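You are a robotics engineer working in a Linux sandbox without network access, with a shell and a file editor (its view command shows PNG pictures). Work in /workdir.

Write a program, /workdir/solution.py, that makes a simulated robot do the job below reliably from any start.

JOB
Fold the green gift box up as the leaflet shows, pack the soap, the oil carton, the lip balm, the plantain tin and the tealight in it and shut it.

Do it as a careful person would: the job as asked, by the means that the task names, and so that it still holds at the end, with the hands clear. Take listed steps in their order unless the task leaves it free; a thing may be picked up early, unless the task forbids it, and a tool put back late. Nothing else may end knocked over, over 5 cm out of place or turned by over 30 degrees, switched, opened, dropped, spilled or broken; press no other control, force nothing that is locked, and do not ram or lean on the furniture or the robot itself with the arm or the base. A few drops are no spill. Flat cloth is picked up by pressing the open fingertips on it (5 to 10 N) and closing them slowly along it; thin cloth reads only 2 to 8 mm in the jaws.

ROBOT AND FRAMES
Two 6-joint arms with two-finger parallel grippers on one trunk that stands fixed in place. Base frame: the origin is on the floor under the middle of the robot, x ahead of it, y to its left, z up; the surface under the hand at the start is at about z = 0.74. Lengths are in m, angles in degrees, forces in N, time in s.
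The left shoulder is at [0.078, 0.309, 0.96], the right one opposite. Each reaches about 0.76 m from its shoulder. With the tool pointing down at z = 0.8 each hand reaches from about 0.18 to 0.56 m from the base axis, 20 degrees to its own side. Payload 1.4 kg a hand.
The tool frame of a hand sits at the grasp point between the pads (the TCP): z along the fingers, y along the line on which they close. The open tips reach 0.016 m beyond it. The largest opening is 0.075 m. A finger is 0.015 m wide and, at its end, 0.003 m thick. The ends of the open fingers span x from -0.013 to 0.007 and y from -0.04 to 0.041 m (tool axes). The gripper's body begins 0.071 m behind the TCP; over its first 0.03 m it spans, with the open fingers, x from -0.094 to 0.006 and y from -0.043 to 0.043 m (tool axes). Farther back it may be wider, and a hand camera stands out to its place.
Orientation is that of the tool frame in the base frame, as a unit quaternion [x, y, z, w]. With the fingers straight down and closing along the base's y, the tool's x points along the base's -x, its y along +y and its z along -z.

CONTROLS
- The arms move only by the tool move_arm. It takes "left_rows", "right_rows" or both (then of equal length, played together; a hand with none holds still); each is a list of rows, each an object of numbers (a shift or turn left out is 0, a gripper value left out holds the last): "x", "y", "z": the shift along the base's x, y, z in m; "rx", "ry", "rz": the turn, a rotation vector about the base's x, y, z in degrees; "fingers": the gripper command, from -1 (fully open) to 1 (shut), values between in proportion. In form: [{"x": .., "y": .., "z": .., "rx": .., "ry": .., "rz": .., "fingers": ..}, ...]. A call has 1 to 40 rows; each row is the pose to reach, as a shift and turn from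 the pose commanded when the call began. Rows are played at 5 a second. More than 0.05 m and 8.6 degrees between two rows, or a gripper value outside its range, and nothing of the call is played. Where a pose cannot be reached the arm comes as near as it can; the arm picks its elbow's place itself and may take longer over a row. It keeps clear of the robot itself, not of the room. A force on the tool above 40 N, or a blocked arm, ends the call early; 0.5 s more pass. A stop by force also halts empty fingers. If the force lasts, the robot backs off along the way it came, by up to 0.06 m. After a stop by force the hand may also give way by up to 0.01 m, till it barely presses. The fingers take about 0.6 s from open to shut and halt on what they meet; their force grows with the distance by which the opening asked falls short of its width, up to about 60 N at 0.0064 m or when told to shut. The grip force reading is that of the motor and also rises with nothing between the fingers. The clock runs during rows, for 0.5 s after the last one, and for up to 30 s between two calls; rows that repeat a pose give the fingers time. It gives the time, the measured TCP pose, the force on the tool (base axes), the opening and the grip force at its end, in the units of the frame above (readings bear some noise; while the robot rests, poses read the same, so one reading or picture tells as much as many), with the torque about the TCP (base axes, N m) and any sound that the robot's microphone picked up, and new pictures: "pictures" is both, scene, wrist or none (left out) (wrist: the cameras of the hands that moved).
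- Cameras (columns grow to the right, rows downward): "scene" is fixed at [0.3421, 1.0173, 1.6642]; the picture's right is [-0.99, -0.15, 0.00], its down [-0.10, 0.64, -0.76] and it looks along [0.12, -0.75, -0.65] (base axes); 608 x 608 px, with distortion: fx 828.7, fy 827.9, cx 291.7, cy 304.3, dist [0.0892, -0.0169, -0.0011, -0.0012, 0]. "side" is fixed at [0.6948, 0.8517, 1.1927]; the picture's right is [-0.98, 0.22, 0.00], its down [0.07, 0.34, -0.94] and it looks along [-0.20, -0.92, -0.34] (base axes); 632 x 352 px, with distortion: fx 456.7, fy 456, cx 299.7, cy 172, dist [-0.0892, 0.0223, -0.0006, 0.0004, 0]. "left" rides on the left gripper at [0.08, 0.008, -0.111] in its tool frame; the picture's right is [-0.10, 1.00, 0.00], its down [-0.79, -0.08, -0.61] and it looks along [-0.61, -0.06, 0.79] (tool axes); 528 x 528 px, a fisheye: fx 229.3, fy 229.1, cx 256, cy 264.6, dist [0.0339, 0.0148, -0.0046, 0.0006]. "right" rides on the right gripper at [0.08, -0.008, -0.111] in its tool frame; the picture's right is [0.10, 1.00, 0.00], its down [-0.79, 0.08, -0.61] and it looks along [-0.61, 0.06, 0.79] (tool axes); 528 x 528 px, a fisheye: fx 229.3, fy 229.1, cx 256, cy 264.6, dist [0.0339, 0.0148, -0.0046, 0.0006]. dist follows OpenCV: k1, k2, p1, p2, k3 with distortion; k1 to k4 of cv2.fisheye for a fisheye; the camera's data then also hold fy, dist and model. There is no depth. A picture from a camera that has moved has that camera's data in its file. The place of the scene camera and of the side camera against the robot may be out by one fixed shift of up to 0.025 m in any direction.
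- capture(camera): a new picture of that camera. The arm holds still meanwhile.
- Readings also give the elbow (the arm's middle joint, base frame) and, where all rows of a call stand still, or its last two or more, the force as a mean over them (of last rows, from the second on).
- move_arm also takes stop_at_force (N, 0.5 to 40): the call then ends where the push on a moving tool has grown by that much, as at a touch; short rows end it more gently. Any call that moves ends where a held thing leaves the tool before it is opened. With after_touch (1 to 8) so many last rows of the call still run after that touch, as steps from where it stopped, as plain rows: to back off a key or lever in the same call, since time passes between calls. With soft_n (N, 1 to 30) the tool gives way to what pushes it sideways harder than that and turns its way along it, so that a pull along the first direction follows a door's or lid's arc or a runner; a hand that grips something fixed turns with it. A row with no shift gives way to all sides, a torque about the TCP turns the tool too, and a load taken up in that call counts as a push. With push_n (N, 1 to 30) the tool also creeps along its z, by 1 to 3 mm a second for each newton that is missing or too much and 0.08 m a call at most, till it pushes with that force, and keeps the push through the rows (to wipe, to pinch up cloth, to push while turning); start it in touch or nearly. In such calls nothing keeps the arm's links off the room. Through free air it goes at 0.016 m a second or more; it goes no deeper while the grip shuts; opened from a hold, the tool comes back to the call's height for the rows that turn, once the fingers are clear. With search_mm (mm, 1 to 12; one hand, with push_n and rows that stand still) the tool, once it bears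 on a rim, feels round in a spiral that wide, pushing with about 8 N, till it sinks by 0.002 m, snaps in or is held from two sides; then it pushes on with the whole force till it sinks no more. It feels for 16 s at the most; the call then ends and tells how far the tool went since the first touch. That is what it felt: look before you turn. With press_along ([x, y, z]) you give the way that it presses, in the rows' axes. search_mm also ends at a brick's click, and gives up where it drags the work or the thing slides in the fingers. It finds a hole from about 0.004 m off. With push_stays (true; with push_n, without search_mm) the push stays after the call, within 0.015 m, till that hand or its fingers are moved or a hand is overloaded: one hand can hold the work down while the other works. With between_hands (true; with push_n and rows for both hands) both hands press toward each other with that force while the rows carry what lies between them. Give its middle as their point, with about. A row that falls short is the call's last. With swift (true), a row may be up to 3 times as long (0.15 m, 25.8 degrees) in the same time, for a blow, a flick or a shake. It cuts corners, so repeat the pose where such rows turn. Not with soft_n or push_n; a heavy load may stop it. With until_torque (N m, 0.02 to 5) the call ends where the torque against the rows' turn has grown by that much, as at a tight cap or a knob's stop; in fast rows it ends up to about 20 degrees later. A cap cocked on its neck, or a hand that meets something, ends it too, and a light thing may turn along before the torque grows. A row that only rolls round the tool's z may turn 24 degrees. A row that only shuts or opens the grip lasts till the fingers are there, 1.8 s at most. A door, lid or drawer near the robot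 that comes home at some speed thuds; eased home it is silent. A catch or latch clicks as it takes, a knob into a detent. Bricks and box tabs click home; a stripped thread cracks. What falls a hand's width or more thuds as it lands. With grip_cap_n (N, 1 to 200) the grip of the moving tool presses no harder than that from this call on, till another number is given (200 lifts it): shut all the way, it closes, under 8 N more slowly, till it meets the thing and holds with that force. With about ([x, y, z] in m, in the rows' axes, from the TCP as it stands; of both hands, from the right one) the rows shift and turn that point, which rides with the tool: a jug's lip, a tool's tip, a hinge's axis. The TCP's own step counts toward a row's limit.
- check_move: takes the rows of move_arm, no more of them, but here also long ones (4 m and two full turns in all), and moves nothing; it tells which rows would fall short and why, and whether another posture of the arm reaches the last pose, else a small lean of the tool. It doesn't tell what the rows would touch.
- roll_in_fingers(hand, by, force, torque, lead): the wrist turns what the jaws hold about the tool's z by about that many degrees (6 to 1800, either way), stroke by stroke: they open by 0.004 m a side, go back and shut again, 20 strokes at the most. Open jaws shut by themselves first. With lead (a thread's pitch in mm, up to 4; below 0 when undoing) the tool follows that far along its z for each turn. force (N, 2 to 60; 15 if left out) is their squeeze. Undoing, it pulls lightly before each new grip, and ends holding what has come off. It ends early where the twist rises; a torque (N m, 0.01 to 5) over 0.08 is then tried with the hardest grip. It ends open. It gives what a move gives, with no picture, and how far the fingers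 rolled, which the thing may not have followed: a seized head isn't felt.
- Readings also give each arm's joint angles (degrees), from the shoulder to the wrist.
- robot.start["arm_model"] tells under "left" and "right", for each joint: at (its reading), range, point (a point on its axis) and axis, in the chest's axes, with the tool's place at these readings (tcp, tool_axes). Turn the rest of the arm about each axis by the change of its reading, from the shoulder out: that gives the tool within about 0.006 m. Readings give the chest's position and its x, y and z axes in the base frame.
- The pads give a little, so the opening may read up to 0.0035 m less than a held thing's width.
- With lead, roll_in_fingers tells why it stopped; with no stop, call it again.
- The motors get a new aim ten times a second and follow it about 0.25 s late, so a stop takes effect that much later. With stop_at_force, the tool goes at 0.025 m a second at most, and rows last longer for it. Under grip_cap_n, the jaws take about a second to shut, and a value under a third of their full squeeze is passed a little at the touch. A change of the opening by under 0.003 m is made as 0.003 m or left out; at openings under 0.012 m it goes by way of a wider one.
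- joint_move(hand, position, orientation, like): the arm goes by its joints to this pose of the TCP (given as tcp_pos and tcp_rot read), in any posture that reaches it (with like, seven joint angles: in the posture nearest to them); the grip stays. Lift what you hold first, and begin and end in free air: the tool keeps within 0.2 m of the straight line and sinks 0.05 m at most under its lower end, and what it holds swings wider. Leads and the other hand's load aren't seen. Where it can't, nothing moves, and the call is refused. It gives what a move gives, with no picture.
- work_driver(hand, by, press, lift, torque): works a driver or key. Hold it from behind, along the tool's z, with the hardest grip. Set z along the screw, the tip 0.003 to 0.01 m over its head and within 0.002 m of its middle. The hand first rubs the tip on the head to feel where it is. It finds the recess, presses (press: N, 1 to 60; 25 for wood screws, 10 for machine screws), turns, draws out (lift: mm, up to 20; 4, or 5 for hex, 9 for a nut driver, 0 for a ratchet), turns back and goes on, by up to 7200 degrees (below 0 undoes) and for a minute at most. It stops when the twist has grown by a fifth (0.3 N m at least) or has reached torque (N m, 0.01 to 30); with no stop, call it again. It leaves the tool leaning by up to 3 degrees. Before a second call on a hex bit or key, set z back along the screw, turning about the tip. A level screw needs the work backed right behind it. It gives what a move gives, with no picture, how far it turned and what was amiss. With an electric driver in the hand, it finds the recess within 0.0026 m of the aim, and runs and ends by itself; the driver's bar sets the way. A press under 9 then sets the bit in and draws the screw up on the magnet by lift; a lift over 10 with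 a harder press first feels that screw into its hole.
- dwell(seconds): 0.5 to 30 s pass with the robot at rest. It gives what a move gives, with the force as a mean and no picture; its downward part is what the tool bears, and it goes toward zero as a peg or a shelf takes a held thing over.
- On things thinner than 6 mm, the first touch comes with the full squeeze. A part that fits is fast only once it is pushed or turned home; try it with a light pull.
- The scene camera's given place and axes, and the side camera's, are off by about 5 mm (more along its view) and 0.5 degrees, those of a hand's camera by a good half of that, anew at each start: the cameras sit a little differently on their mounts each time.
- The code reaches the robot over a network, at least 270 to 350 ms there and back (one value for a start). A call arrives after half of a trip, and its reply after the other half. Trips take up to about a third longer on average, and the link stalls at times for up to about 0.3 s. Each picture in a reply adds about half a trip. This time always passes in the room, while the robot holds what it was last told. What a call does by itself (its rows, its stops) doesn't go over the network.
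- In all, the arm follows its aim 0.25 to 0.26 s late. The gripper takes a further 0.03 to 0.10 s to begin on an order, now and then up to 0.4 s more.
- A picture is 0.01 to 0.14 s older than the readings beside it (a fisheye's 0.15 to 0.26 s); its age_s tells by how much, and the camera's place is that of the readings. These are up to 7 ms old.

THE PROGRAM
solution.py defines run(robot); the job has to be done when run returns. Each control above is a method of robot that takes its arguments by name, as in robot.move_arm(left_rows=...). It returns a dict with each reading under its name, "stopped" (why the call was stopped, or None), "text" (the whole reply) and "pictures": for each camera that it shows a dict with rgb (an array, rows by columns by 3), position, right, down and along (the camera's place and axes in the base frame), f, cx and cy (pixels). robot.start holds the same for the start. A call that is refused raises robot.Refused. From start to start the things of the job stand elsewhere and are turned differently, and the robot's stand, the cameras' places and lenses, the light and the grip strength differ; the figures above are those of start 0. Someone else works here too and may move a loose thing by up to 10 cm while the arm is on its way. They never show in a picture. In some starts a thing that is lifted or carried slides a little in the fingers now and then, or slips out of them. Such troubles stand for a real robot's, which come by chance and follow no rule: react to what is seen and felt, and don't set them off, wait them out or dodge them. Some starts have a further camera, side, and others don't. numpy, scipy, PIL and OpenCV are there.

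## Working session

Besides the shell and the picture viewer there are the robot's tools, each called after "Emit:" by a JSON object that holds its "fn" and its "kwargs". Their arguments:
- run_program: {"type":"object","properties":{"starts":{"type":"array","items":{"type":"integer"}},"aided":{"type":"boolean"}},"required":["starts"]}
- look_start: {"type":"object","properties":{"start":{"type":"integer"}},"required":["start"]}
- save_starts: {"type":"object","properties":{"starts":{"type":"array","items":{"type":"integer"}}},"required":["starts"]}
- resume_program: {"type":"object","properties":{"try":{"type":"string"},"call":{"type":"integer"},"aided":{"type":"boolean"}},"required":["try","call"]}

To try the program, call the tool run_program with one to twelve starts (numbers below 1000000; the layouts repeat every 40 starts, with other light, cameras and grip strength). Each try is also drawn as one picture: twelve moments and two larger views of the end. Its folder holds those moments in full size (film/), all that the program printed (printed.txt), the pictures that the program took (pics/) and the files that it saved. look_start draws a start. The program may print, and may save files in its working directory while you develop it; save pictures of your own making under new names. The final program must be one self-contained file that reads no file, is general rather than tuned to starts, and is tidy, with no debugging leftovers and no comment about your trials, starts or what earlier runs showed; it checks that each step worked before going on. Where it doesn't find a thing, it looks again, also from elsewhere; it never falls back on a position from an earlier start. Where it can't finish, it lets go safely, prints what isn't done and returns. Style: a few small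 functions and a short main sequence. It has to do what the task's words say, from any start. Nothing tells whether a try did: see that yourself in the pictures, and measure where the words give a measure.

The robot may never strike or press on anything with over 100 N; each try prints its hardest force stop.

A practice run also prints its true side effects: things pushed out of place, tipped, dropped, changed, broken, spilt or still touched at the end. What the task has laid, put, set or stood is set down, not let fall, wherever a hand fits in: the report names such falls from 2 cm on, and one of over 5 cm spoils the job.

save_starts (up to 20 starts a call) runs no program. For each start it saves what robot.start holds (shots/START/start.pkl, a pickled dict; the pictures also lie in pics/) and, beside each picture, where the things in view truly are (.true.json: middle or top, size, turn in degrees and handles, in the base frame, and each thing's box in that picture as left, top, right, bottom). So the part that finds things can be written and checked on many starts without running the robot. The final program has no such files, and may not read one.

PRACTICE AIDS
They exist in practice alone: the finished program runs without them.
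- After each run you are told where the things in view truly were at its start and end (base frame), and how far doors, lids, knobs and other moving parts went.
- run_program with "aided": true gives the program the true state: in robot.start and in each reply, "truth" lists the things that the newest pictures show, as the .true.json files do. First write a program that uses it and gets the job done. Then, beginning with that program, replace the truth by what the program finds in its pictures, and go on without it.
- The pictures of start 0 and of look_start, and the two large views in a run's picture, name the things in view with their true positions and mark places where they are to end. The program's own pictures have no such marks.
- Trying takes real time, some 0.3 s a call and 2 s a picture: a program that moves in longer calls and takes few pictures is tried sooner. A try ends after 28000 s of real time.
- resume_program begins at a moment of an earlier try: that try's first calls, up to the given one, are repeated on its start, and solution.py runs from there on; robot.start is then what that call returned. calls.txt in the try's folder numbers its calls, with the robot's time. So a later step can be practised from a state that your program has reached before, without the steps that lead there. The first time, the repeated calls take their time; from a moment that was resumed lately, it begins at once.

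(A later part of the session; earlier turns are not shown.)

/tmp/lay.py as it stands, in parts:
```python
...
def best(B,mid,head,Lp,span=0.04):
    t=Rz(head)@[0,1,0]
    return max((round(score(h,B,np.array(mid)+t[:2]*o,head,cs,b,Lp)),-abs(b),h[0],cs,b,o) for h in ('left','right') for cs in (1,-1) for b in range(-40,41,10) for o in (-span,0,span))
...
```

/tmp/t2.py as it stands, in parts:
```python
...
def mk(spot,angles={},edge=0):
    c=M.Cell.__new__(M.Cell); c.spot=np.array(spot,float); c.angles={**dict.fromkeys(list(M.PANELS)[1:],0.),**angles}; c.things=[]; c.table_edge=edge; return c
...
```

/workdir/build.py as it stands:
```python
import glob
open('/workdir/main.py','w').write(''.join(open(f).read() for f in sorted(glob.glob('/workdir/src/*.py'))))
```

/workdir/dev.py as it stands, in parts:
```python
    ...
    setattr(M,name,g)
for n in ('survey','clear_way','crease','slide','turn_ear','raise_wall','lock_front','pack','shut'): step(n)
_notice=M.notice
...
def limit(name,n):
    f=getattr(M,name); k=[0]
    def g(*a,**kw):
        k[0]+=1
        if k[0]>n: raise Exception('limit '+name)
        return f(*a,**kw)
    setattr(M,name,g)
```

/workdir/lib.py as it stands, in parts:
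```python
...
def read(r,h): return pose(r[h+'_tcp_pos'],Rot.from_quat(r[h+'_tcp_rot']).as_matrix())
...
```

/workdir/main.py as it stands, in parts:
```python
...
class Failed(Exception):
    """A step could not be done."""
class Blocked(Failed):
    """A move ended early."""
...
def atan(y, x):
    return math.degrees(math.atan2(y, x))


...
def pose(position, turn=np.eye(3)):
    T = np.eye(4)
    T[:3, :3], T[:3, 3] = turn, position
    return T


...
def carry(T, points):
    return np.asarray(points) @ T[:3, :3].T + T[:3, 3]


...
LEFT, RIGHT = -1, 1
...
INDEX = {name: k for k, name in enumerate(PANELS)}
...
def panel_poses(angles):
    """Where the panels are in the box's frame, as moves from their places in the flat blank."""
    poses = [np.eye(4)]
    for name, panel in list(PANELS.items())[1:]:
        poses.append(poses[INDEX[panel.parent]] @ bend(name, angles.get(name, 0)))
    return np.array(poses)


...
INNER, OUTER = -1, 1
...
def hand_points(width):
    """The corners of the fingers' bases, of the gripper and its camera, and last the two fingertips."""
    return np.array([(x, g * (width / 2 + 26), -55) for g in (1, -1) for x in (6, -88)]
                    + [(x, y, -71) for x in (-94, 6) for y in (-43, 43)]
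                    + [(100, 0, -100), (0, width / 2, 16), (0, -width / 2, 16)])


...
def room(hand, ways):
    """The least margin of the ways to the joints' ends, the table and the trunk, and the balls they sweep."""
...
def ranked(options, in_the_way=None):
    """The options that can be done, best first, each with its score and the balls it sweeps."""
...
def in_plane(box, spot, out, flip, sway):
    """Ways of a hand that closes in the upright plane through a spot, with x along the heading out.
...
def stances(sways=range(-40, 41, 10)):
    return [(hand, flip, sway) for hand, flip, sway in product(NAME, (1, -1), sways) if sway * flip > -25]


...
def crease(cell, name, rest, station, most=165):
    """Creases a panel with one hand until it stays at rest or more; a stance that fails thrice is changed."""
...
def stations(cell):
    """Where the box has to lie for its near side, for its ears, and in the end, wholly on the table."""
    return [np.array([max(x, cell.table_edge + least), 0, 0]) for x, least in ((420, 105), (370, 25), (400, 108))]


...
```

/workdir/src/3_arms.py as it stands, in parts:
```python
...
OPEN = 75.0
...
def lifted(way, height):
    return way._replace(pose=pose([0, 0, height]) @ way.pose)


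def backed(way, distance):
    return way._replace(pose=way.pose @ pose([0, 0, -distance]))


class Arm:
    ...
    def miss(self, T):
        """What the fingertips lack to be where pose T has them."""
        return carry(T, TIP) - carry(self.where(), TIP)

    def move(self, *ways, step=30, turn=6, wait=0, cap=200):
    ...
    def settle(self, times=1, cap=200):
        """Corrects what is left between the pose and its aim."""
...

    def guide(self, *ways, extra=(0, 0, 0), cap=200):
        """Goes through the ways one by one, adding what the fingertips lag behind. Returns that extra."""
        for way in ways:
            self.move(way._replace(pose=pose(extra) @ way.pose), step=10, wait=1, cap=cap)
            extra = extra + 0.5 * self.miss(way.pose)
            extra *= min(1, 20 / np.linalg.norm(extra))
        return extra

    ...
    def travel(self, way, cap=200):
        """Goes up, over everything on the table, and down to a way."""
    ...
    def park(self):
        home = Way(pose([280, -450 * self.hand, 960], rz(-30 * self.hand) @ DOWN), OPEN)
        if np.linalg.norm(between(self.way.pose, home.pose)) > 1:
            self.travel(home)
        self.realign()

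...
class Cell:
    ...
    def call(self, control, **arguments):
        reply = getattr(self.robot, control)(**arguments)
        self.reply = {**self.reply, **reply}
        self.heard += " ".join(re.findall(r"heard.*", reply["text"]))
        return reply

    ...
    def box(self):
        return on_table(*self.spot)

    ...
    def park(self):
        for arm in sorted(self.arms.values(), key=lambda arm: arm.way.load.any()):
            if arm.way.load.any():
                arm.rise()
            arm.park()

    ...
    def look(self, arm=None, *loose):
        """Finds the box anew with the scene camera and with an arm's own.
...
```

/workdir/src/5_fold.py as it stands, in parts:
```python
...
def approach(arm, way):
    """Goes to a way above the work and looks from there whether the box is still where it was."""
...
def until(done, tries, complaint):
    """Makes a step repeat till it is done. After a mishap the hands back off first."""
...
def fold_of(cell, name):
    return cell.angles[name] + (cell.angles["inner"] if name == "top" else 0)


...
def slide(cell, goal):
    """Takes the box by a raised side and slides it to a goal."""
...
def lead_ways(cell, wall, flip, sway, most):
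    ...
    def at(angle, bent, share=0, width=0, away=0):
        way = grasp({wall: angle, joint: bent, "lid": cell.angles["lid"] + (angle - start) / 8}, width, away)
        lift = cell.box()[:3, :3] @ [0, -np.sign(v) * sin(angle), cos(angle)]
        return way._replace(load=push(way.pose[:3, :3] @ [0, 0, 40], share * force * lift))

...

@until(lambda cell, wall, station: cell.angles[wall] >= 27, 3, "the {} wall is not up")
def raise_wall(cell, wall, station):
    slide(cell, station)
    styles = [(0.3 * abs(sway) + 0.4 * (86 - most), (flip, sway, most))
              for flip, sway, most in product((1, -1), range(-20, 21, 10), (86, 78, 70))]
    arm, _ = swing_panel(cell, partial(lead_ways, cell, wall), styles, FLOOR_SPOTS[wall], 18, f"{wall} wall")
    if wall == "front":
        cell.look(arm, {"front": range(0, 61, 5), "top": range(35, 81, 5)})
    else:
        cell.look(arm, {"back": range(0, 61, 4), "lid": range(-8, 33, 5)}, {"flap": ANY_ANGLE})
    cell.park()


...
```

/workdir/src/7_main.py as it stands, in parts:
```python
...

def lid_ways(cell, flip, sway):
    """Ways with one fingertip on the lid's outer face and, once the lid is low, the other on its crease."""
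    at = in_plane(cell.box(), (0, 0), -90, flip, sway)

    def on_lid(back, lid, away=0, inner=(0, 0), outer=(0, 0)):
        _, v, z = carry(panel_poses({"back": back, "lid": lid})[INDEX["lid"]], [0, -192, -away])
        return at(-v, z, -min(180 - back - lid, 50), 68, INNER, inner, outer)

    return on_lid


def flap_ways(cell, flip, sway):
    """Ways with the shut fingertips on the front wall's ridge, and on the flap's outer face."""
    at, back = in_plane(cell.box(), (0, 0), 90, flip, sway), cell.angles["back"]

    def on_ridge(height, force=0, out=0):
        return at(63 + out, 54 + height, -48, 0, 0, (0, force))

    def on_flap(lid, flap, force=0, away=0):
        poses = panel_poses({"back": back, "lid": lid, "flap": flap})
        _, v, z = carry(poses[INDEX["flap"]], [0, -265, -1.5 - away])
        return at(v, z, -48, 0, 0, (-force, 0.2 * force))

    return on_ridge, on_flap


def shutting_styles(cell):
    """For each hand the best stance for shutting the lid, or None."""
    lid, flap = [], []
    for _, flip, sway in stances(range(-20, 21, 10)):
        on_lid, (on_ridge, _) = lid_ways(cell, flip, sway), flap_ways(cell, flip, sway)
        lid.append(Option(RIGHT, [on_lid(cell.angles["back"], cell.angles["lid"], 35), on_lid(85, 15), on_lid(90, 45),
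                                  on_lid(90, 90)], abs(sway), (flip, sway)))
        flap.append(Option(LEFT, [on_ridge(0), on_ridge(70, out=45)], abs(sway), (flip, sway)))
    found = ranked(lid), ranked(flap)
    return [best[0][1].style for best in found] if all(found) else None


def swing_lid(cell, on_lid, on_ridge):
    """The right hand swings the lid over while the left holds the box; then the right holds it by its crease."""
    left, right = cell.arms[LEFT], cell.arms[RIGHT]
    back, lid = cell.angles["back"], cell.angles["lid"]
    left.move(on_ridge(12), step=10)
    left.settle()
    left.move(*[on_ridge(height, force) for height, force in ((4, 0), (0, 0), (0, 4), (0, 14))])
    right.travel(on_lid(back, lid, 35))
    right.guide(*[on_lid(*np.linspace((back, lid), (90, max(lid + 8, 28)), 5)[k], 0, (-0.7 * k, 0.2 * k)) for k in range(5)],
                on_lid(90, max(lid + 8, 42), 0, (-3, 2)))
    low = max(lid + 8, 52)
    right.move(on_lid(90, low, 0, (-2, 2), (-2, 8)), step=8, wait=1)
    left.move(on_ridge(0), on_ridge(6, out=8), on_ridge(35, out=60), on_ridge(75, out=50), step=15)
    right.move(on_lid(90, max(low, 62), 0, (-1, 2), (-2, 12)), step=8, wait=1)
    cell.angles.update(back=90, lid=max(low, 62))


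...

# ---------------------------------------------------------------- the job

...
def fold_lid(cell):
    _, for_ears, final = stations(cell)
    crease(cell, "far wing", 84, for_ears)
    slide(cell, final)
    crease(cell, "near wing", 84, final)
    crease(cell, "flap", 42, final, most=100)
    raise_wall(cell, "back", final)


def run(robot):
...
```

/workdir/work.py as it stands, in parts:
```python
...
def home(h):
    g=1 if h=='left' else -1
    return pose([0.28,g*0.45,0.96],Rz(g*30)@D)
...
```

View /workdir/runs/080_start34/film.png

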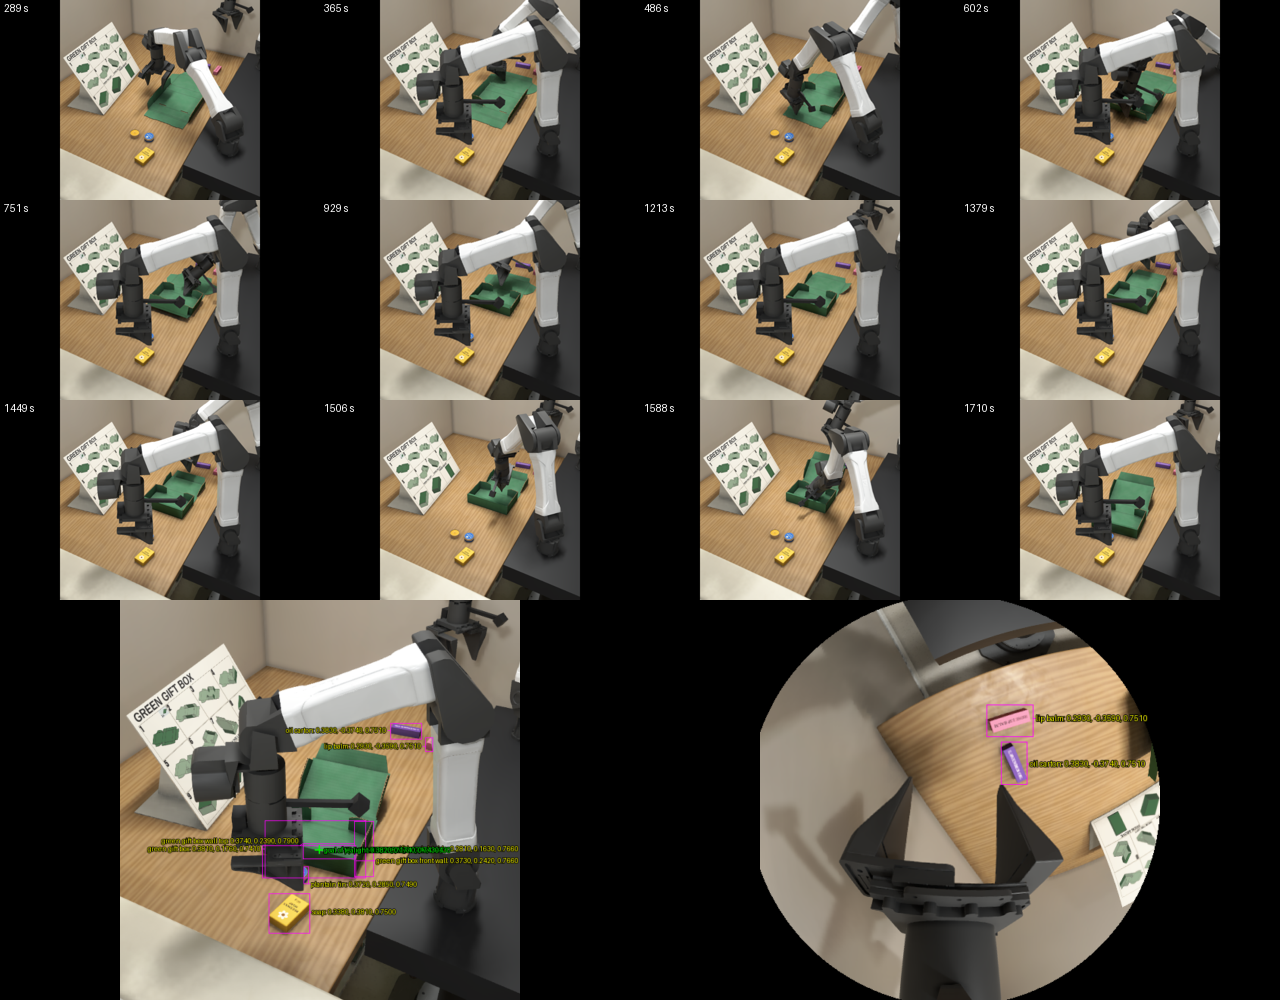

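```bash
cd /workdir; python3 - <<'E'
p='src/7_main.py'; s=open(p).read()
a=s.index('def lid_ways'); b=s.index('def flap_ways')
s=s[:a]+'''def lid_ways(cell, flip, sway):
    """Ways with one fingertip on the lid's outer face and, once the lid is low, the other behind the back wall."""
    at = in_plane(cell.box(), (0, 0), -90, flip, sway)

    def on_lid(back, lid, away=0, ahead=0, down=0, behind=0):
        _, v, z = carry(panel_poses({"back": back, "lid": lid})[INDEX["lid"]], [0, -178, -away])
        lean = min(atan(z - 43, max(v + 68, 0)), 52) if back > 80 else 52
        width = np.clip(min(np.hypot(z - 43, v + 68), 70, 1.3 * (z - 25) if back < 80 else 70), 0, 70)
        return at(-v, z, -lean, width, INNER, (-ahead, down), (-behind, 0))

    return on_lid


'''+s[b:]
a=s.index('def swing_lid'); b=s.index('# ---------------------------------------------------------------- the job')
s=s[:a]+'''def swing_lid(cell, station):
    """The right hand pushes the back wall upright by the lid while the left holds the box. Returns their stances."""
    left, right = cell.arms[LEFT], cell.arms[RIGHT]
    cell.park()
    if not shutting_styles(cell):
        slide(cell, station)
    styles = shutting_styles(cell)
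    if not styles:
        raise Failed("the lid is out of reach")
    approach(left, flap_ways(cell, *styles[LEFT])[0](40, out=25))
    on_lid, (on_ridge, _) = lid_ways(cell, *styles[RIGHT]), flap_ways(cell, *styles[LEFT])
    left.move(on_ridge(12), step=10)
    left.settle()
    left.move(*[on_ridge(height, force) for height, force in ((4, 0), (0, 0), (0, 4), (0, 14))])
    start = np.array([cell.angles["back"], cell.angles["lid"]])
    end = np.array([90, max(start[1] + 6, 26)])
    right.travel(backed(on_lid(*start, 35), 110))
    right.move(on_lid(*start, 35), step=20)
    right.guide(*[on_lid(*start + k * (end - start), 0, 3 * k) for k in np.linspace(0, 1, 5)], limit=16)
    cell.angles.update(back=90, lid=end[1])
    return styles


@until(lambda cell, station: cell.angles["back"] >= 36, 3, "the back wall is not up")
def stand_back(cell, station):
    """Creases the back wall by holding it upright for a while."""
    right, on_lid = cell.arms[RIGHT], lid_ways(cell, *swing_lid(cell, station)[RIGHT])
    cell.call("dwell", seconds=6)
    right.move(on_lid(75, 20), on_lid(55, 18), on_lid(45, 15, 30), backed(on_lid(45, 15, 30), 90), step=20)
    cell.park()
    cell.look(None, {"back": range(20, 71, 4), "lid": range(0, 41, 4)})


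def lower_lid(cell, on_lid, on_ridge):
    """Brings the lid down till the wings are in, takes the left hand off the ridge and looks at the flap."""
    left, right = cell.arms[LEFT], cell.arms[RIGHT]
    low = max(cell.angles["lid"], 50)
    right.guide(on_lid(90, low - 10, 0, 3, 1), on_lid(90, low, 0, 1, 2, 3), limit=16)
    right.move(on_lid(90, low, 0, 0, 3, 1), step=8, wait=1)
    left.move(on_ridge(0), on_ridge(6, out=8), on_ridge(35, out=60), on_ridge(75, out=50), step=15)
    cell.angles["lid"] = max(low, 62)
    right.move(on_lid(90, cell.angles["lid"], 0, 0, 3.5, 1), step=6, wait=1)
    cell.look(left, {"lid": range(50, 75, 3), "flap": range(20, 80, 5)})


def tuck_flap(cell, on_lid, on_flap):
    """The left hand bends the flap in behind the front wall while the right pushes against it."""
    left, right = cell.arms[LEFT], cell.arms[RIGHT]
    lid, flap, forward = cell.angles["lid"], cell.angles["flap"], cell.box()[:3, 1]
    stop, extra = right.miss(right.way.pose) @ forward, np.zeros(3)
    left.move(on_flap(lid, flap, away=12), step=12)
    left.settle()
    for low, bent, force in ((lid, flap, 1), (lid + 1, flap + 15, 3), (64, 68, 5), (66, 82, 7), (68, 94, 8),
                             (69, 103, 9), (70, 105, 10), (73.5, 103, 10), (76.5, 100, 10)):
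        low, bent = max(low, lid), max(bent, flap)
        right.move(on_lid(90, low, 0, 0, 3, 0.8 * force), step=8)
        way, given = on_flap(low, bent, force), right.miss(right.way.pose) @ forward - stop
        extra = left.guide(way._replace(pose=pose(-given * forward) @ way.pose), extra=extra)
    right.move(on_lid(90, 80, 0, 0, 8, 6), step=8)
    left.move(on_flap(76.5, 100, 4), step=8)
    right.move(on_lid(90, 82, 0, 0, 9, 1), step=8)
    left.move(on_flap(75, 100, away=25), lifted(on_flap(75, 100, away=45), 50), step=10)


@until(lambda cell, station: cell.angles["back"] + cell.angles["lid"] > 174, 4, "the lid is not shut")
def shut(cell, station):
    """Swings the lid over, tucks its flap in and presses it home."""
    styles, right = swing_lid(cell, station), cell.arms[RIGHT]
    on_lid = lid_ways(cell, *styles[RIGHT])
    lower_lid(cell, on_lid, flap_ways(cell, *styles[LEFT])[0])
    tuck_flap(cell, on_lid, flap_ways(cell, *styles[LEFT])[1])
    right.move(on_lid(90, 86, 0, 0, 13), on_lid(90, 90, 0, 0, 17), step=5, wait=2)
    cell.call("dwell", seconds=10)
    right.move(*[way._replace(width=OPEN) for way in (on_lid(90, 90), on_lid(90, 90, 15), on_lid(90, 90, 90))], step=12)
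    right.park()
    cell.look(cell.arms[LEFT], {"back": range(55, 91, 7), "lid": range(45, 91, 5)}, {"flap": range(40, 95, 6)})
    cell.park()


'''+s[b:]
s=s.replace('''    found = ranked(lid), ranked(flap)
    return [best[0][1].style for best in found] if all(found) else None''','''    found = {RIGHT: ranked(lid), LEFT: ranked(flap)}
    return {hand: best[0][1].style for hand, best in found.items()} if all(found.values()) else None''')
s=s.replace('''[on_lid(cell.angles["back"], cell.angles["lid"], 35), on_lid(85, 15), on_lid(90, 45),
                                  on_lid(90, 90)]''','''[backed(on_lid(40, 15), 120), on_lid(85, 15), on_lid(90, 45), on_lid(90, 90)]''')
s=s.replace('''    raise_wall(cell, "back", final)
''','''    raise_wall(cell, "back", final)
    stand_back(cell, final)
''')
s=s.replace('''    right, on_lid = cell.arms[RIGHT], lid_ways(cell, *swing_lid(cell, station)[RIGHT])
''','''    styles, right = swing_lid(cell, station), cell.arms[RIGHT]
    on_lid = lid_ways(cell, *styles[RIGHT])
''')
open(p,'w').write(s)
p='src/3_arms.py'; s=open(p).read()
s=s.replace('''    def guide(self, *ways, extra=(0, 0, 0), cap=200):''','''    def guide(self, *ways, extra=(0, 0, 0), cap=200, limit=np.inf):''').replace('''            extra = extra + 0.5 * self.miss(way.pose)
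''','''            if np.linalg.norm(self.miss(way.pose)) > limit:
                raise Blocked("the hand is held up")
            extra = extra + 0.5 * self.miss(way.pose)
''')
open(p,'w').write(s)
p='src/5_fold.py'; s=open(p).read()
s=s.replace('''    return cell.angles[name] + (cell.angles["inner"] if name == "top" else 0)''','''    """A panel's angle; two creases that bend as one are taken together."""
    return cell.angles[name] + cell.angles.get({"top": "inner", "back": "lid"}.get(name), 0)''')
s=s.replace('lambda cell, wall, station: cell.angles[wall] >= 27','lambda cell, wall, station: fold_of(cell, wall) >= 27').replace('(86, 78, 70))]','(70, 62))]').replace('0.4 * (86 - most)','0.4 * (70 - most)')
s=s.replace('''"lid": cell.angles["lid"] + (angle - start) / 8}''','''"lid": cell.angles["lid"] + (angle - start) / 8}''')
open(p,'w').write(s)
s=open('dev.py').read().replace("'raise_wall',","'raise_wall','stand_back',"); open('dev.py','w').write(s)
E
python3 build.py; cat > /tmp/q3.py <<'E'
exec(open('/tmp/t2.py').read())
A={'near side':90,'far side':90,**{f'{a} {b} ear':82 for a in('near','far') for b in('front','back')},'front':90,'top':86,'inner':93,'near wing':86,'far wing':86}
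c=mk((400,0,0),{**A,'flap':34,'back':22,'lid':16}); r=M.shutting_styles(c); print(r)
ol=M.lid_ways(c,*r[1])
for a in ((22,16,35),(22,16),(39,18),(56,21),(73,23),(90,26),(90,40),(90,50),(90,62),(90,76),(90,90),(90,90,15),(90,90,90)):
    w=ol(*a); P=M.carry(np.linalg.inv(c.box())@w.pose,M.hand_points(w.width)[-2:]); print(a,round(M.room(1,[w])[0]),round(w.width),P[:,1:].round().tolist())
E
python3 /tmp/q3.py
```

```text
{1: (1, 0), -1: (-1, 0)}
(22, 16, 35) 42 6 [[-184.0, 30.0], [-187.0, 25.0]]
(22, 16) 42 42 [[-162.0, 57.0], [-188.0, 24.0]]
(39, 18) 47 70 [[-140.0, 84.0], [-183.0, 29.0]]
(56, 21) 66 70 [[-109.0, 103.0], [-152.0, 47.0]]
(73, 23) 74 68 [[-76.0, 111.0], [-118.0, 57.0]]
(90, 26) 70 70 [[-40.0, 107.0], [-83.0, 52.0]]
(90, 40) 63 69 [[-28.0, 99.0], [-70.0, 45.0]]
(90, 50) 70 69 [[-20.0, 92.0], [-68.0, 43.0]]
(90, 62) 82 68 [[-12.0, 81.0], [-68.0, 43.0]]
(90, 76) 95 66 [[-6.0, 67.0], [-68.0, 43.0]]
(90, 90) 78 64 [[-4.0, 52.0], [-68.0, 43.0]]
(90, 90, 15) 95 68 [[-4.0, 67.0], [-68.0, 43.0]]
(90, 90, 90) 80 70 [[-4.0, 142.0], [-47.0, 87.0]]
```

```bash
cd /workdir; cat solution.py; wc -l src/*.py; cat src/7_main.py
```

```text
import sys; sys.path.insert(0,'/workdir')
import dev, main as M, numpy as np
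dev.limit('shutting_styles',2)
def go(c):
    final=M.stations(c)[2]
    M.crease(c,"flap",42,final,most=100); M.raise_wall(c,"back",final); M.shut(c,final)
def run(robot): dev.start(robot,M.run,go)
  244 src/1_base.py
  249 src/2_vision.py
  257 src/3_arms.py
  127 src/4_plan.py
  332 src/5_fold.py
  145 src/6_pack.py
  182 src/7_main.py
 1536 total
# ---------------------------------------------------------------- shutting

def lid_ways(cell, flip, sway):
    """Ways with one fingertip on the lid's outer face and, once the lid is low, the other behind the back wall."""
    at = in_plane(cell.box(), (0, 0), -90, flip, sway)

    def on_lid(back, lid, away=0, ahead=0, down=0, behind=0):
        _, v, z = carry(panel_poses({"back": back, "lid": lid})[INDEX["lid"]], [0, -178, -away])
        lean = min(atan(z - 43, max(v + 68, 0)), 52) if back > 80 else 52
        width = np.clip(min(np.hypot(z - 43, v + 68), 70, 1.3 * (z - 25) if back < 80 else 70), 0, 70)
        return at(-v, z, -lean, width, INNER, (-ahead, down), (-behind, 0))

    return on_lid


def flap_ways(cell, flip, sway):
    """Ways with the shut fingertips on the front wall's ridge, and on the flap's outer face."""
    at, back = in_plane(cell.box(), (0, 0), 90, flip, sway), cell.angles["back"]

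    def on_ridge(height, force=0, out=0):
        return at(63 + out, 54 + height, -48, 0, 0, (0, force))

    def on_flap(lid, flap, force=0, away=0):
        poses = panel_poses({"back": back, "lid": lid, "flap": flap})
        _, v, z = carry(poses[INDEX["flap"]], [0, -265, -1.5 - away])
        return at(v, z, -48, 0, 0, (-force, 0.2 * force))

    return on_ridge, on_flap


def shutting_styles(cell):
    """For each hand the best stance for shutting the lid, or None."""
    lid, flap = [], []
    for _, flip, sway in stances(range(-20, 21, 10)):
        on_lid, (on_ridge, _) = lid_ways(cell, flip, sway), flap_ways(cell, flip, sway)
        lid.append(Option(RIGHT, [backed(on_lid(40, 15), 120), on_lid(85, 15), on_lid(90, 45), on_lid(90, 90)], abs(sway), (flip, sway)))
        flap.append(Option(LEFT, [on_ridge(0), on_ridge(70, out=45)], abs(sway), (flip, sway)))
    found = {RIGHT: ranked(lid), LEFT: ranked(flap)}
    return {hand: best[0][1].style for hand, best in found.items()} if all(found.values()) else None


def swing_lid(cell, station):
    """The right hand pushes the back wall upright by the lid while the left holds the box. Returns their stances."""
    left, right = cell.arms[LEFT], cell.arms[RIGHT]
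    cell.park()
    if not shutting_styles(cell):
        slide(cell, station)
    styles = shutting_styles(cell)
    if not styles:
        raise Failed("the lid is out of reach")
    approach(left, flap_ways(cell, *styles[LEFT])[0](40, out=25))
    on_lid, (on_ridge, _) = lid_ways(cell, *styles[RIGHT]), flap_ways(cell, *styles[LEFT])
    left.move(on_ridge(12), step=10)
    left.settle()
    left.move(*[on_ridge(height, force) for height, force in ((4, 0), (0, 0), (0, 4), (0, 14))])
    start = np.array([cell.angles["back"], cell.angles["lid"]])
    end = np.array([90, max(start[1] + 6, 26)])
    right.travel(backed(on_lid(*start, 35), 110))
    right.move(on_lid(*start, 35), step=20)
    right.guide(*[on_lid(*start + k * (end - start), 0, 3 * k) for k in np.linspace(0, 1, 5)], limit=16)
    cell.angles.update(back=90, lid=end[1])
    return styles


@until(lambda cell, station: cell.angles["back"] >= 36, 3, "the back wall is not up")
def stand_back(cell, station):
    """Creases the back wall by holding it upright for a while."""
    styles, right = swing_lid(cell, station), cell.arms[RIGHT]
    on_lid = lid_ways(cell, *styles[RIGHT])
    cell.call("dwell", seconds=6)
    right.move(on_lid(75, 20), on_lid(55, 18), on_lid(45, 15, 30), backed(on_lid(45, 15, 30), 90), step=20)
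    cell.park()
    cell.look(None, {"back": range(20, 71, 4), "lid": range(0, 41, 4)})


def lower_lid(cell, on_lid, on_ridge):
    """Brings the lid down till the wings are in, takes the left hand off the ridge and looks at the flap."""
    left, right = cell.arms[LEFT], cell.arms[RIGHT]
    low = max(cell.angles["lid"], 50)
    right.guide(on_lid(90, low - 10, 0, 3, 1), on_lid(90, low, 0, 1, 2, 3), limit=16)
    right.move(on_lid(90, low, 0, 0, 3, 1), step=8, wait=1)
    left.move(on_ridge(0), on_ridge(6, out=8), on_ridge(35, out=60), on_ridge(75, out=50), step=15)
    cell.angles["lid"] = max(low, 62)
    right.move(on_lid(90, cell.angles["lid"], 0, 0, 3.5, 1), step=6, wait=1)
    cell.look(left, {"lid": range(50, 75, 3), "flap": range(20, 80, 5)})


def tuck_flap(cell, on_lid, on_flap):
    """The left hand bends the flap in behind the front wall while the right pushes against it."""
    left, right = cell.arms[LEFT], cell.arms[RIGHT]
    lid, flap, forward = cell.angles["lid"], cell.angles["flap"], cell.box()[:3, 1]
    stop, extra = right.miss(right.way.pose) @ forward, np.zeros(3)
    left.move(on_flap(lid, flap, away=12), step=12)
    left.settle()
    for low, bent, force in ((lid, flap, 1), (lid + 1, flap + 15, 3), (64, 68, 5), (66, 82, 7), (68, 94, 8),
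                             (69, 103, 9), (70, 105, 10), (73.5, 103, 10), (76.5, 100, 10)):
        low, bent = max(low, lid), max(bent, flap)
        right.move(on_lid(90, low, 0, 0, 3, 0.8 * force), step=8)
        way, given = on_flap(low, bent, force), right.miss(right.way.pose) @ forward - stop
        extra = left.guide(way._replace(pose=pose(-given * forward) @ way.pose), extra=extra)
    right.move(on_lid(90, 80, 0, 0, 8, 6), step=8)
    left.move(on_flap(76.5, 100, 4), step=8)
    right.move(on_lid(90, 82, 0, 0, 9, 1), step=8)
    left.move(on_flap(75, 100, away=25), lifted(on_flap(75, 100, away=45), 50), step=10)


@until(lambda cell, station: cell.angles["back"] + cell.angles["lid"] > 174, 4, "the lid is not shut")
def shut(cell, station):
    """Swings the lid over, tucks its flap in and presses it home."""
    styles, right = swing_lid(cell, station), cell.arms[RIGHT]
    on_lid = lid_ways(cell, *styles[RIGHT])
    lower_lid(cell, on_lid, flap_ways(cell, *styles[LEFT])[0])
    tuck_flap(cell, on_lid, flap_ways(cell, *styles[LEFT])[1])
    right.move(on_lid(90, 86, 0, 0, 13), on_lid(90, 90, 0, 0, 17), step=5, wait=2)
    cell.call("dwell", seconds=10)
    right.move(*[way._replace(width=OPEN) for way in (on_lid(90, 90), on_lid(90, 90, 15), on_lid(90, 90, 90))], step=12)
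    right.park()
    cell.look(cell.arms[LEFT], {"back": range(55, 91, 7), "lid": range(45, 91, 5)}, {"flap": range(40, 95, 6)})
    cell.park()


# ---------------------------------------------------------------- the job

def survey(cell):
    """Finds the blank and the things, and from them how far the table surely reaches."""
    cell.park()
    for _ in range(2):
        cell.look()
    things = things_to_pack()
    search(cell, things)
    cell.things = things
    cell.table_edge = min(cell.edges()[:, 0].min() + 12, *(thing.spot[0] - 25 for thing in things))


def stations(cell):
    """Where the box has to lie for its near side, for its ears, and in the end, wholly on the table."""
    return [np.array([max(x, cell.table_edge + least), 0, 0]) for x, least in ((420, 105), (370, 25), (400, 108))]


def raise_sides(cell):
    for_near_side, for_ears, _ = stations(cell)
    found = strokes(cell, "near side")
    if cell.spot[0] < 400 and (not found or found[0][0] < 8):
        crease(cell, "far side", 58, for_ears)
    crease(cell, "near side", 81, for_near_side)
    slide(cell, for_ears)
    crease(cell, "far side", 81, for_ears)


def turn_ears(cell):
    for name in ("far front ear", "near front ear", "far back ear", "near back ear"):
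        turn_ear(cell, name, stations(cell)[1])


def fold_front(cell):
    station = stations(cell)[1]
    crease(cell, "top", 64, station, most=140)
    raise_wall(cell, "front", station)
    lock_front(cell)


def fold_lid(cell):
    _, for_ears, final = stations(cell)
    crease(cell, "far wing", 84, for_ears)
    slide(cell, final)
    crease(cell, "near wing", 84, final)
    crease(cell, "flap", 42, final, most=100)
    raise_wall(cell, "back", final)
    stand_back(cell, final)


def run(robot):
    cell = Cell(robot)
    survey(cell)
    clear_way(cell, stations(cell))
    raise_sides(cell)
    turn_ears(cell)
    fold_front(cell)
    fold_lid(cell)
    for thing in list(cell.things):
        pack(cell, thing)
    shut(cell, stations(cell)[2])
```

```bash
cd /workdir; cat > solution.py <<'E'
import sys; sys.path.insert(0,'/workdir')
import dev, main as M, numpy as np
dev.limit('shutting_styles',4)
def go(c):
    final=M.stations(c)[2]
    M.crease(c,"flap",42,final,most=100); M.raise_wall(c,"back",final); M.stand_back(c,final); M.shut(c,final)
def run(robot): dev.start(robot,M.run,go)
E
python3 build.py; cat dev.py
```

```text
"""development hooks round main.py: log, snapshots"""
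import os, main as M, numpy as np, sys, pickle, glob, copy, traceback, time, cv2
np.set_printoptions(precision=1,suppress=True,linewidth=220)
TRUE={'front wall':'front','wall top':'top','inner wall':'inner','back wall':'back','lid':'lid','lid flap':'flap'}
for s,n in (('left','far'),('right','near')): TRUE.update({s+' side':n+' side',s+' front ear':n+' front ear',s+' back ear':n+' back ear',s+' lid wing':n+' wing'})
SHORT={n:(''.join(w[0] for w in n.split()) if ' ' in n else n) for n in TRUE.values()}
class G: n=0; ang={}; box=np.zeros(3); tilt=0; things={}; shown={}; sbox=np.zeros(3); snaps={}; looks=[]; t0=time.time()
def say(*a): open('log.txt','a').write(' '.join(str(x) for x in a)+'\n')
def I(v): return '('+' '.join('%.0f'%x for x in v)+')'
def truth(r):
    for t in r.get('truth',[]):
        n=t['name'].replace('green gift box','').strip()
        if n in TRUE and 'now' in t: G.ang[TRUE[n]]=t['now']
        elif n=='': G.box=np.array([t['centre'][0]*1e3,t['centre'][1]*1e3,t['yaw']%360-180]); G.tilt=t['tilt']
        elif 'centre' in t: G.things[n]=t
def where():
    f=sys._getframe(2); out=[]
    while f:
        if f.f_code.co_filename.endswith(('main.py','solution.py','exp.py')) and f.f_code.co_name not in ('play','call','capture','run'): out.append(f.f_code.co_name)
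        f=f.f_back
    return '<'.join(out[:2])
def changes():
    o=''
    if (abs(G.box-G.sbox)>[1.5,1.5,.8]).any(): o+=' box'+I(G.box); G.sbox=G.box
    if G.tilt>1: o+=' tilt%.0f'%G.tilt
    for k,v in G.ang.items():
        if abs(v-G.shown.get(k,0))>2: o+=' %s=%.0f'%(SHORT[k],v); G.shown[k]=v
    return o
_call=M.Cell.call
def call(c,control,**a):
    r=_call(c,control,**a); G.n+=1; truth(r)
    if control=='move_arm':
        arm=c.arms[M.LEFT if 'left_rows' in a else M.RIGHT]; tip=M.carry(np.linalg.inv(c.box())@arm.where(),M.TIP)
        ex=' '.join(l for l in r['text'].split('\n') if l.startswith('heard'))+(' STOP '+r['stopped'][:45] if r['stopped'] else '')+(' REACH '+r['text'][r['text'].index('out of reach')-60:][:160] if 'out of reach' in r['text'] else '')
        say('m',G.n,'t%d'%r['time'],where(),arm.name[0],I(tip),'e'+I(arm.miss(arm.way.pose)),'w%.0f'%arm.width(),'g%.0f'%r[arm.name+'_gripper_force'],changes(),ex)
    return r
M.Cell.call=call
def state(c):
    d={k:v for k,v in c.__dict__.items() if k not in ('robot','reply','arms')}
    return copy.deepcopy((d,{h:{k:v for k,v in a.__dict__.items() if k!='cell'} for h,a in c.arms.items()}))
def snap(c): G.snaps[G.n]=(c.reply['time'],c.reply['left_tcp_pos'],c.reply['right_tcp_pos'],state(c))
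_look=M.Cell.look
def look(c,arm=None,*loose):
    before=state(c); out=_look(c,arm,*loose); inv=np.linalg.inv
    G.looks.append(dict(n=G.n,before=before,hand=arm and arm.hand,loose=loose,reply={k:v for k,v in c.reply.items() if k not in ('pictures','truth')},ang=dict(G.ang),box=G.box,cams=[G.cams[k] for k in ['scene']+([arm.name] if arm else [])]))
    bad=' '.join('%s:%.0f/%.0f'%(SHORT[k],v,G.ang[k]) for k,v in c.angles.items() if k in G.ang and abs(v-G.ang[k])>3.5)
    say('L',G.n,where(),arm.name[0] if arm else '-',c.support,'d'+str(c.spot-G.box) if G.ang else I(c.spot),'err',arm.error if arm else '','BAD '+bad if bad else '',changes(),
        '' if G.ang else ' '.join('%s~%.0f'%(SHORT[k],c.angles[k]) for g in loose for k in g)); return out
M.Cell.look=look
_back=M.Cell.back_off
def back_off(c): say('B',G.n,traceback.format_exc()[-120:].replace('\n','|')); _back(c)
M.Cell.back_off=back_off
_cap=M.Cell.capture; G.cams={}; G.npic=0
def capture(c,camera):
    p=_cap(c,camera); G.npic+=1; G.cams[camera]=({k:v for k,v in c.reply['pictures'][camera].items() if k!='rgb'},camera,G.npic); return p
M.Cell.capture=capture
_move=M.Arm.move
def move(a,*w,**k): _move(a,*w,**k); snap(a.cell)
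M.Arm.move=move
def step(name):
    f=getattr(M,name)
    def g(c,*a,**k):
        n=G.n; out=f(c,*a,**k)
        if G.n==n: return out
        c.call('dwell',seconds=.5); snap(c)
        say('S',G.n,'t%d'%c.reply['time'],name,*[getattr(x,'name',x) for x in a][:1],'box'+I(G.box if G.ang else c.spot),' '.join('%s=%.0f'%(SHORT[k],v) for k,v in (G.ang or c.angles).items() if abs(v)>2)); return out
    setattr(M,name,g)
for n in ('survey','clear_way','crease','slide','turn_ear','raise_wall','stand_back','lock_front','pack','shut'): step(n)
_notice=M.notice
def notice(t,views,floor=0):
    ok=_notice(t,views,floor); tr=G.things.get(t.name)
    say('N',t.name,ok,I(t.spot) if ok else '','true'+I([*np.array(tr['centre'])*1e3,(tr['yaw'])%180-90,tr['tilt']]) if tr else ''); return ok
M.notice=notice
_pair=M.best_pair
def best_pair(*a):
    s,w,h=_pair(*a); say('P',round(s) if w else None,w and (w.hand,np.round(w.style).tolist(),h.style[0])); return s,w,h
M.best_pair=best_pair
_stroke=M.stroke
def stroke(arm,name,at,lean,most):
    a=M.fold_of(arm.cell,name); _stroke(arm,name,at,lean,most); R=at(0,0,0,0).pose
    say('K',name,arm.name[0],'lean%d'%lean,'sway%.0f'%np.degrees(np.arccos(-R[2,2]+1e-9 if R[2,2]>0 else min(1,-R[2,2]))),'%.0f->%.0f'%(a,M.fold_of(arm.cell,name)),'true',*['%.0f'%G.ang.get(k,0) for k in [name]+['inner']*(name=='top')])
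M.stroke=stroke
def start(robot,fresh,resumed=None):
    truth(robot.start)
    try:
        if robot.start['time']==0: fresh(robot)
        else:
            hit=[]
            for f in sorted(glob.glob('/workdir/runs/*/cell.pkl'))[::-1]:
                if os.path.getsize(f)<100: continue
                hit+=[(abs(v[0]-robot.start['time'])+200*np.abs(np.subtract([v[1],v[2]],[robot.start['left_tcp_pos'],robot.start['right_tcp_pos']])).max(),f,n,v) for n,v in pickle.load(open(f,'rb')).items()]
                if hit and min(h[0] for h in hit)<.03: break
            off,f,n,v=min(hit,key=lambda h:h[0]); hit=[(n,v)]; say('match',off,robot.start['time'],robot.start['left_tcp_pos'],robot.start['right_tcp_pos']); assert off<1
            G.n,(_,_,_,(d,arms))=hit[-1]; c=M.Cell.__new__(M.Cell); c.__dict__.update(d,robot=robot,reply=robot.start,arms={})
            for h,a in arms.items(): c.arms[h]=M.Arm.__new__(M.Arm); c.arms[h].__dict__.update(a,cell=c)
            say('resumed',f,G.n); resumed(c)
    except Exception: say('X',traceback.format_exc()[-420:].replace('\n','|'))
    finally: pickle.dump(G.snaps,open('cell.pkl','wb')); pickle.dump(G.looks,open('looks.pkl','wb')); say('wall',round(time.time()-G.t0))

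def limit(name,n):
    f=getattr(M,name); k=[0]
    def g(*a,**kw):
        k[0]+=1
        if k[0]>n: raise Exception('limit '+name)
        return f(*a,**kw)
    setattr(M,name,g)
```

Emit:
{"fn": "resume_program", "kwargs": {"try": "074_start34", "call": 611, "aided": true}}

```text
start 34: the program ran to its end; ended at 1664 s after 143 calls; force stops 0; side effects: none; picture: runs/081_start34/film.png
truly, at the start (base frame, m): green gift box middle [0.405, 0.019, 0.741], turned 167.0 degrees; soap middle [0.338, 0.381, 0.75], turned -9.0 degrees; green gift box inside top [0.405, 0.017, 0.743], turned 167.0 degrees; oil carton middle [0.383, -0.374, 0.751], turned -83.0 degrees; lip balm middle [0.336, -0.292, 0.751], turned 177.0 degrees; plantain tin middle [0.372, 0.285, 0.749], turned -25.0 degrees; tealight middle [0.435, 0.294, 0.748], turned -90.0 degrees; green gift box right back ear middle [0.262, -0.04, 0.741], turned to 0.0 degrees (shut 90.0, open 0.0); green gift box right lid wing middle [0.251, -0.13, 0.741], turned to 0.0 degrees (shut 90.0, open 0.0); green gift box right front ear middle [0.304, 0.138, 0.741], turned to -0.0 degrees (shut 90.0, open 0.0); green gift box back wall middle [0.384, -0.07, 0.741], turned to -0.0 degrees (shut 90.0, open 0.0); green gift box right side middle [0.282, 0.048, 0.741], turned to 0.0 degrees (shut 90.0, open 0.0); green gift box lid middle [0.364, -0.154, 0.741], turned to 0.0 degrees (shut 90.0, open 0.0); green gift box wall top middle [0.433, 0.134, 0.741], turned to -0.0 degrees (shut 90.0, open 0.0); green gift box front wall middle [0.426, 0.107, 0.741], turned to -0.0 degrees (shut 90.0, open 0.0); green gift box inner wall middle [0.439, 0.161, 0.741], turned to 0.0 degrees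 (shut 90.0, open 0.0)
truly, at the end (base frame, m): green gift box middle [0.399, 0.003, 0.741], turned -179.0 degrees; soap middle [0.338, 0.381, 0.75], turned -9.0 degrees; green gift box inside top [0.399, 0.002, 0.743], turned -179.0 degrees; oil carton middle [0.383, -0.374, 0.751], turned -83.0 degrees; lip balm middle [0.293, -0.359, 0.751], turned 178.0 degrees; plantain tin middle [0.372, 0.285, 0.749], turned -25.0 degrees; tealight middle [0.435, 0.294, 0.748], turned -90.0 degrees; green gift box lid flap middle [0.401, -0.149, 0.907], turned to 32.6 degrees (shut 90.0, open 0.0); lid middle [0.13, 0.76, 0.974], turned -140.0 degrees; lavender oil bottle middle [0.13, 0.76, 0.94], turned -140.0 degrees; green gift box right lid wing middle [0.301, -0.11, 0.843], turned to 84.4 degrees (shut 90.0, open 0.0); green gift box lid middle [0.4, -0.124, 0.832], turned to 18.5 degrees (shut 90.0, open 0.0); desk fan middle [0.391, 0.825, 1.099], turned -176.0 degrees; green gift box left lid wing middle [0.497, -0.108, 0.843], turned to 92.1 degrees (shut 90.0, open 0.0); green gift box wall top middle [0.398, 0.067, 0.791], turned to 87.1 degrees (shut 90.0, open 0.0); green gift box right back ear middle [0.325, -0.063, 0.766], turned to 85.8 degrees (shut 90.0, open 0.0)
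truly, parts that move: green gift box right back ear turns from 90 (shut) to 0 (open) degrees: 0 at the start, 0 to 89.5 on the way, 85.8 at the end; green gift box right lid wing turns from 90 (shut) to 0 (open) degrees: 0 at the start, 0 to 84.6 on the way, 84.4 at the end; green gift box right front ear turns from 90 (shut) to 0 (open) degrees: -0 at the start, -0 to 89.6 on the way, 89.6 at the end; green gift box back wall turns from 90 (shut) to 0 (open) degrees: -0 at the start, -0.3 to 88.5 on the way, 45.7 at the end; green gift box right side turns from 90 (shut) to 0 (open) degrees: 0 at the start, 0 to 90 on the way, 89.1 at the end; green gift box lid turns from 90 (shut) to 0 (open) degrees: 0 at the start, -0.2 to 36.3 on the way, 18.5 at the end; green gift box wall top turns from 90 (shut) to 0 (open) degrees: -0 at the start, -0 to 87.1 on the way, 87.1 at the end; green gift box front wall turns from 90 (shut) to 0 (open) degrees: -0 at the start, -0 to 89.5 on the way, 89.4 at the end
```

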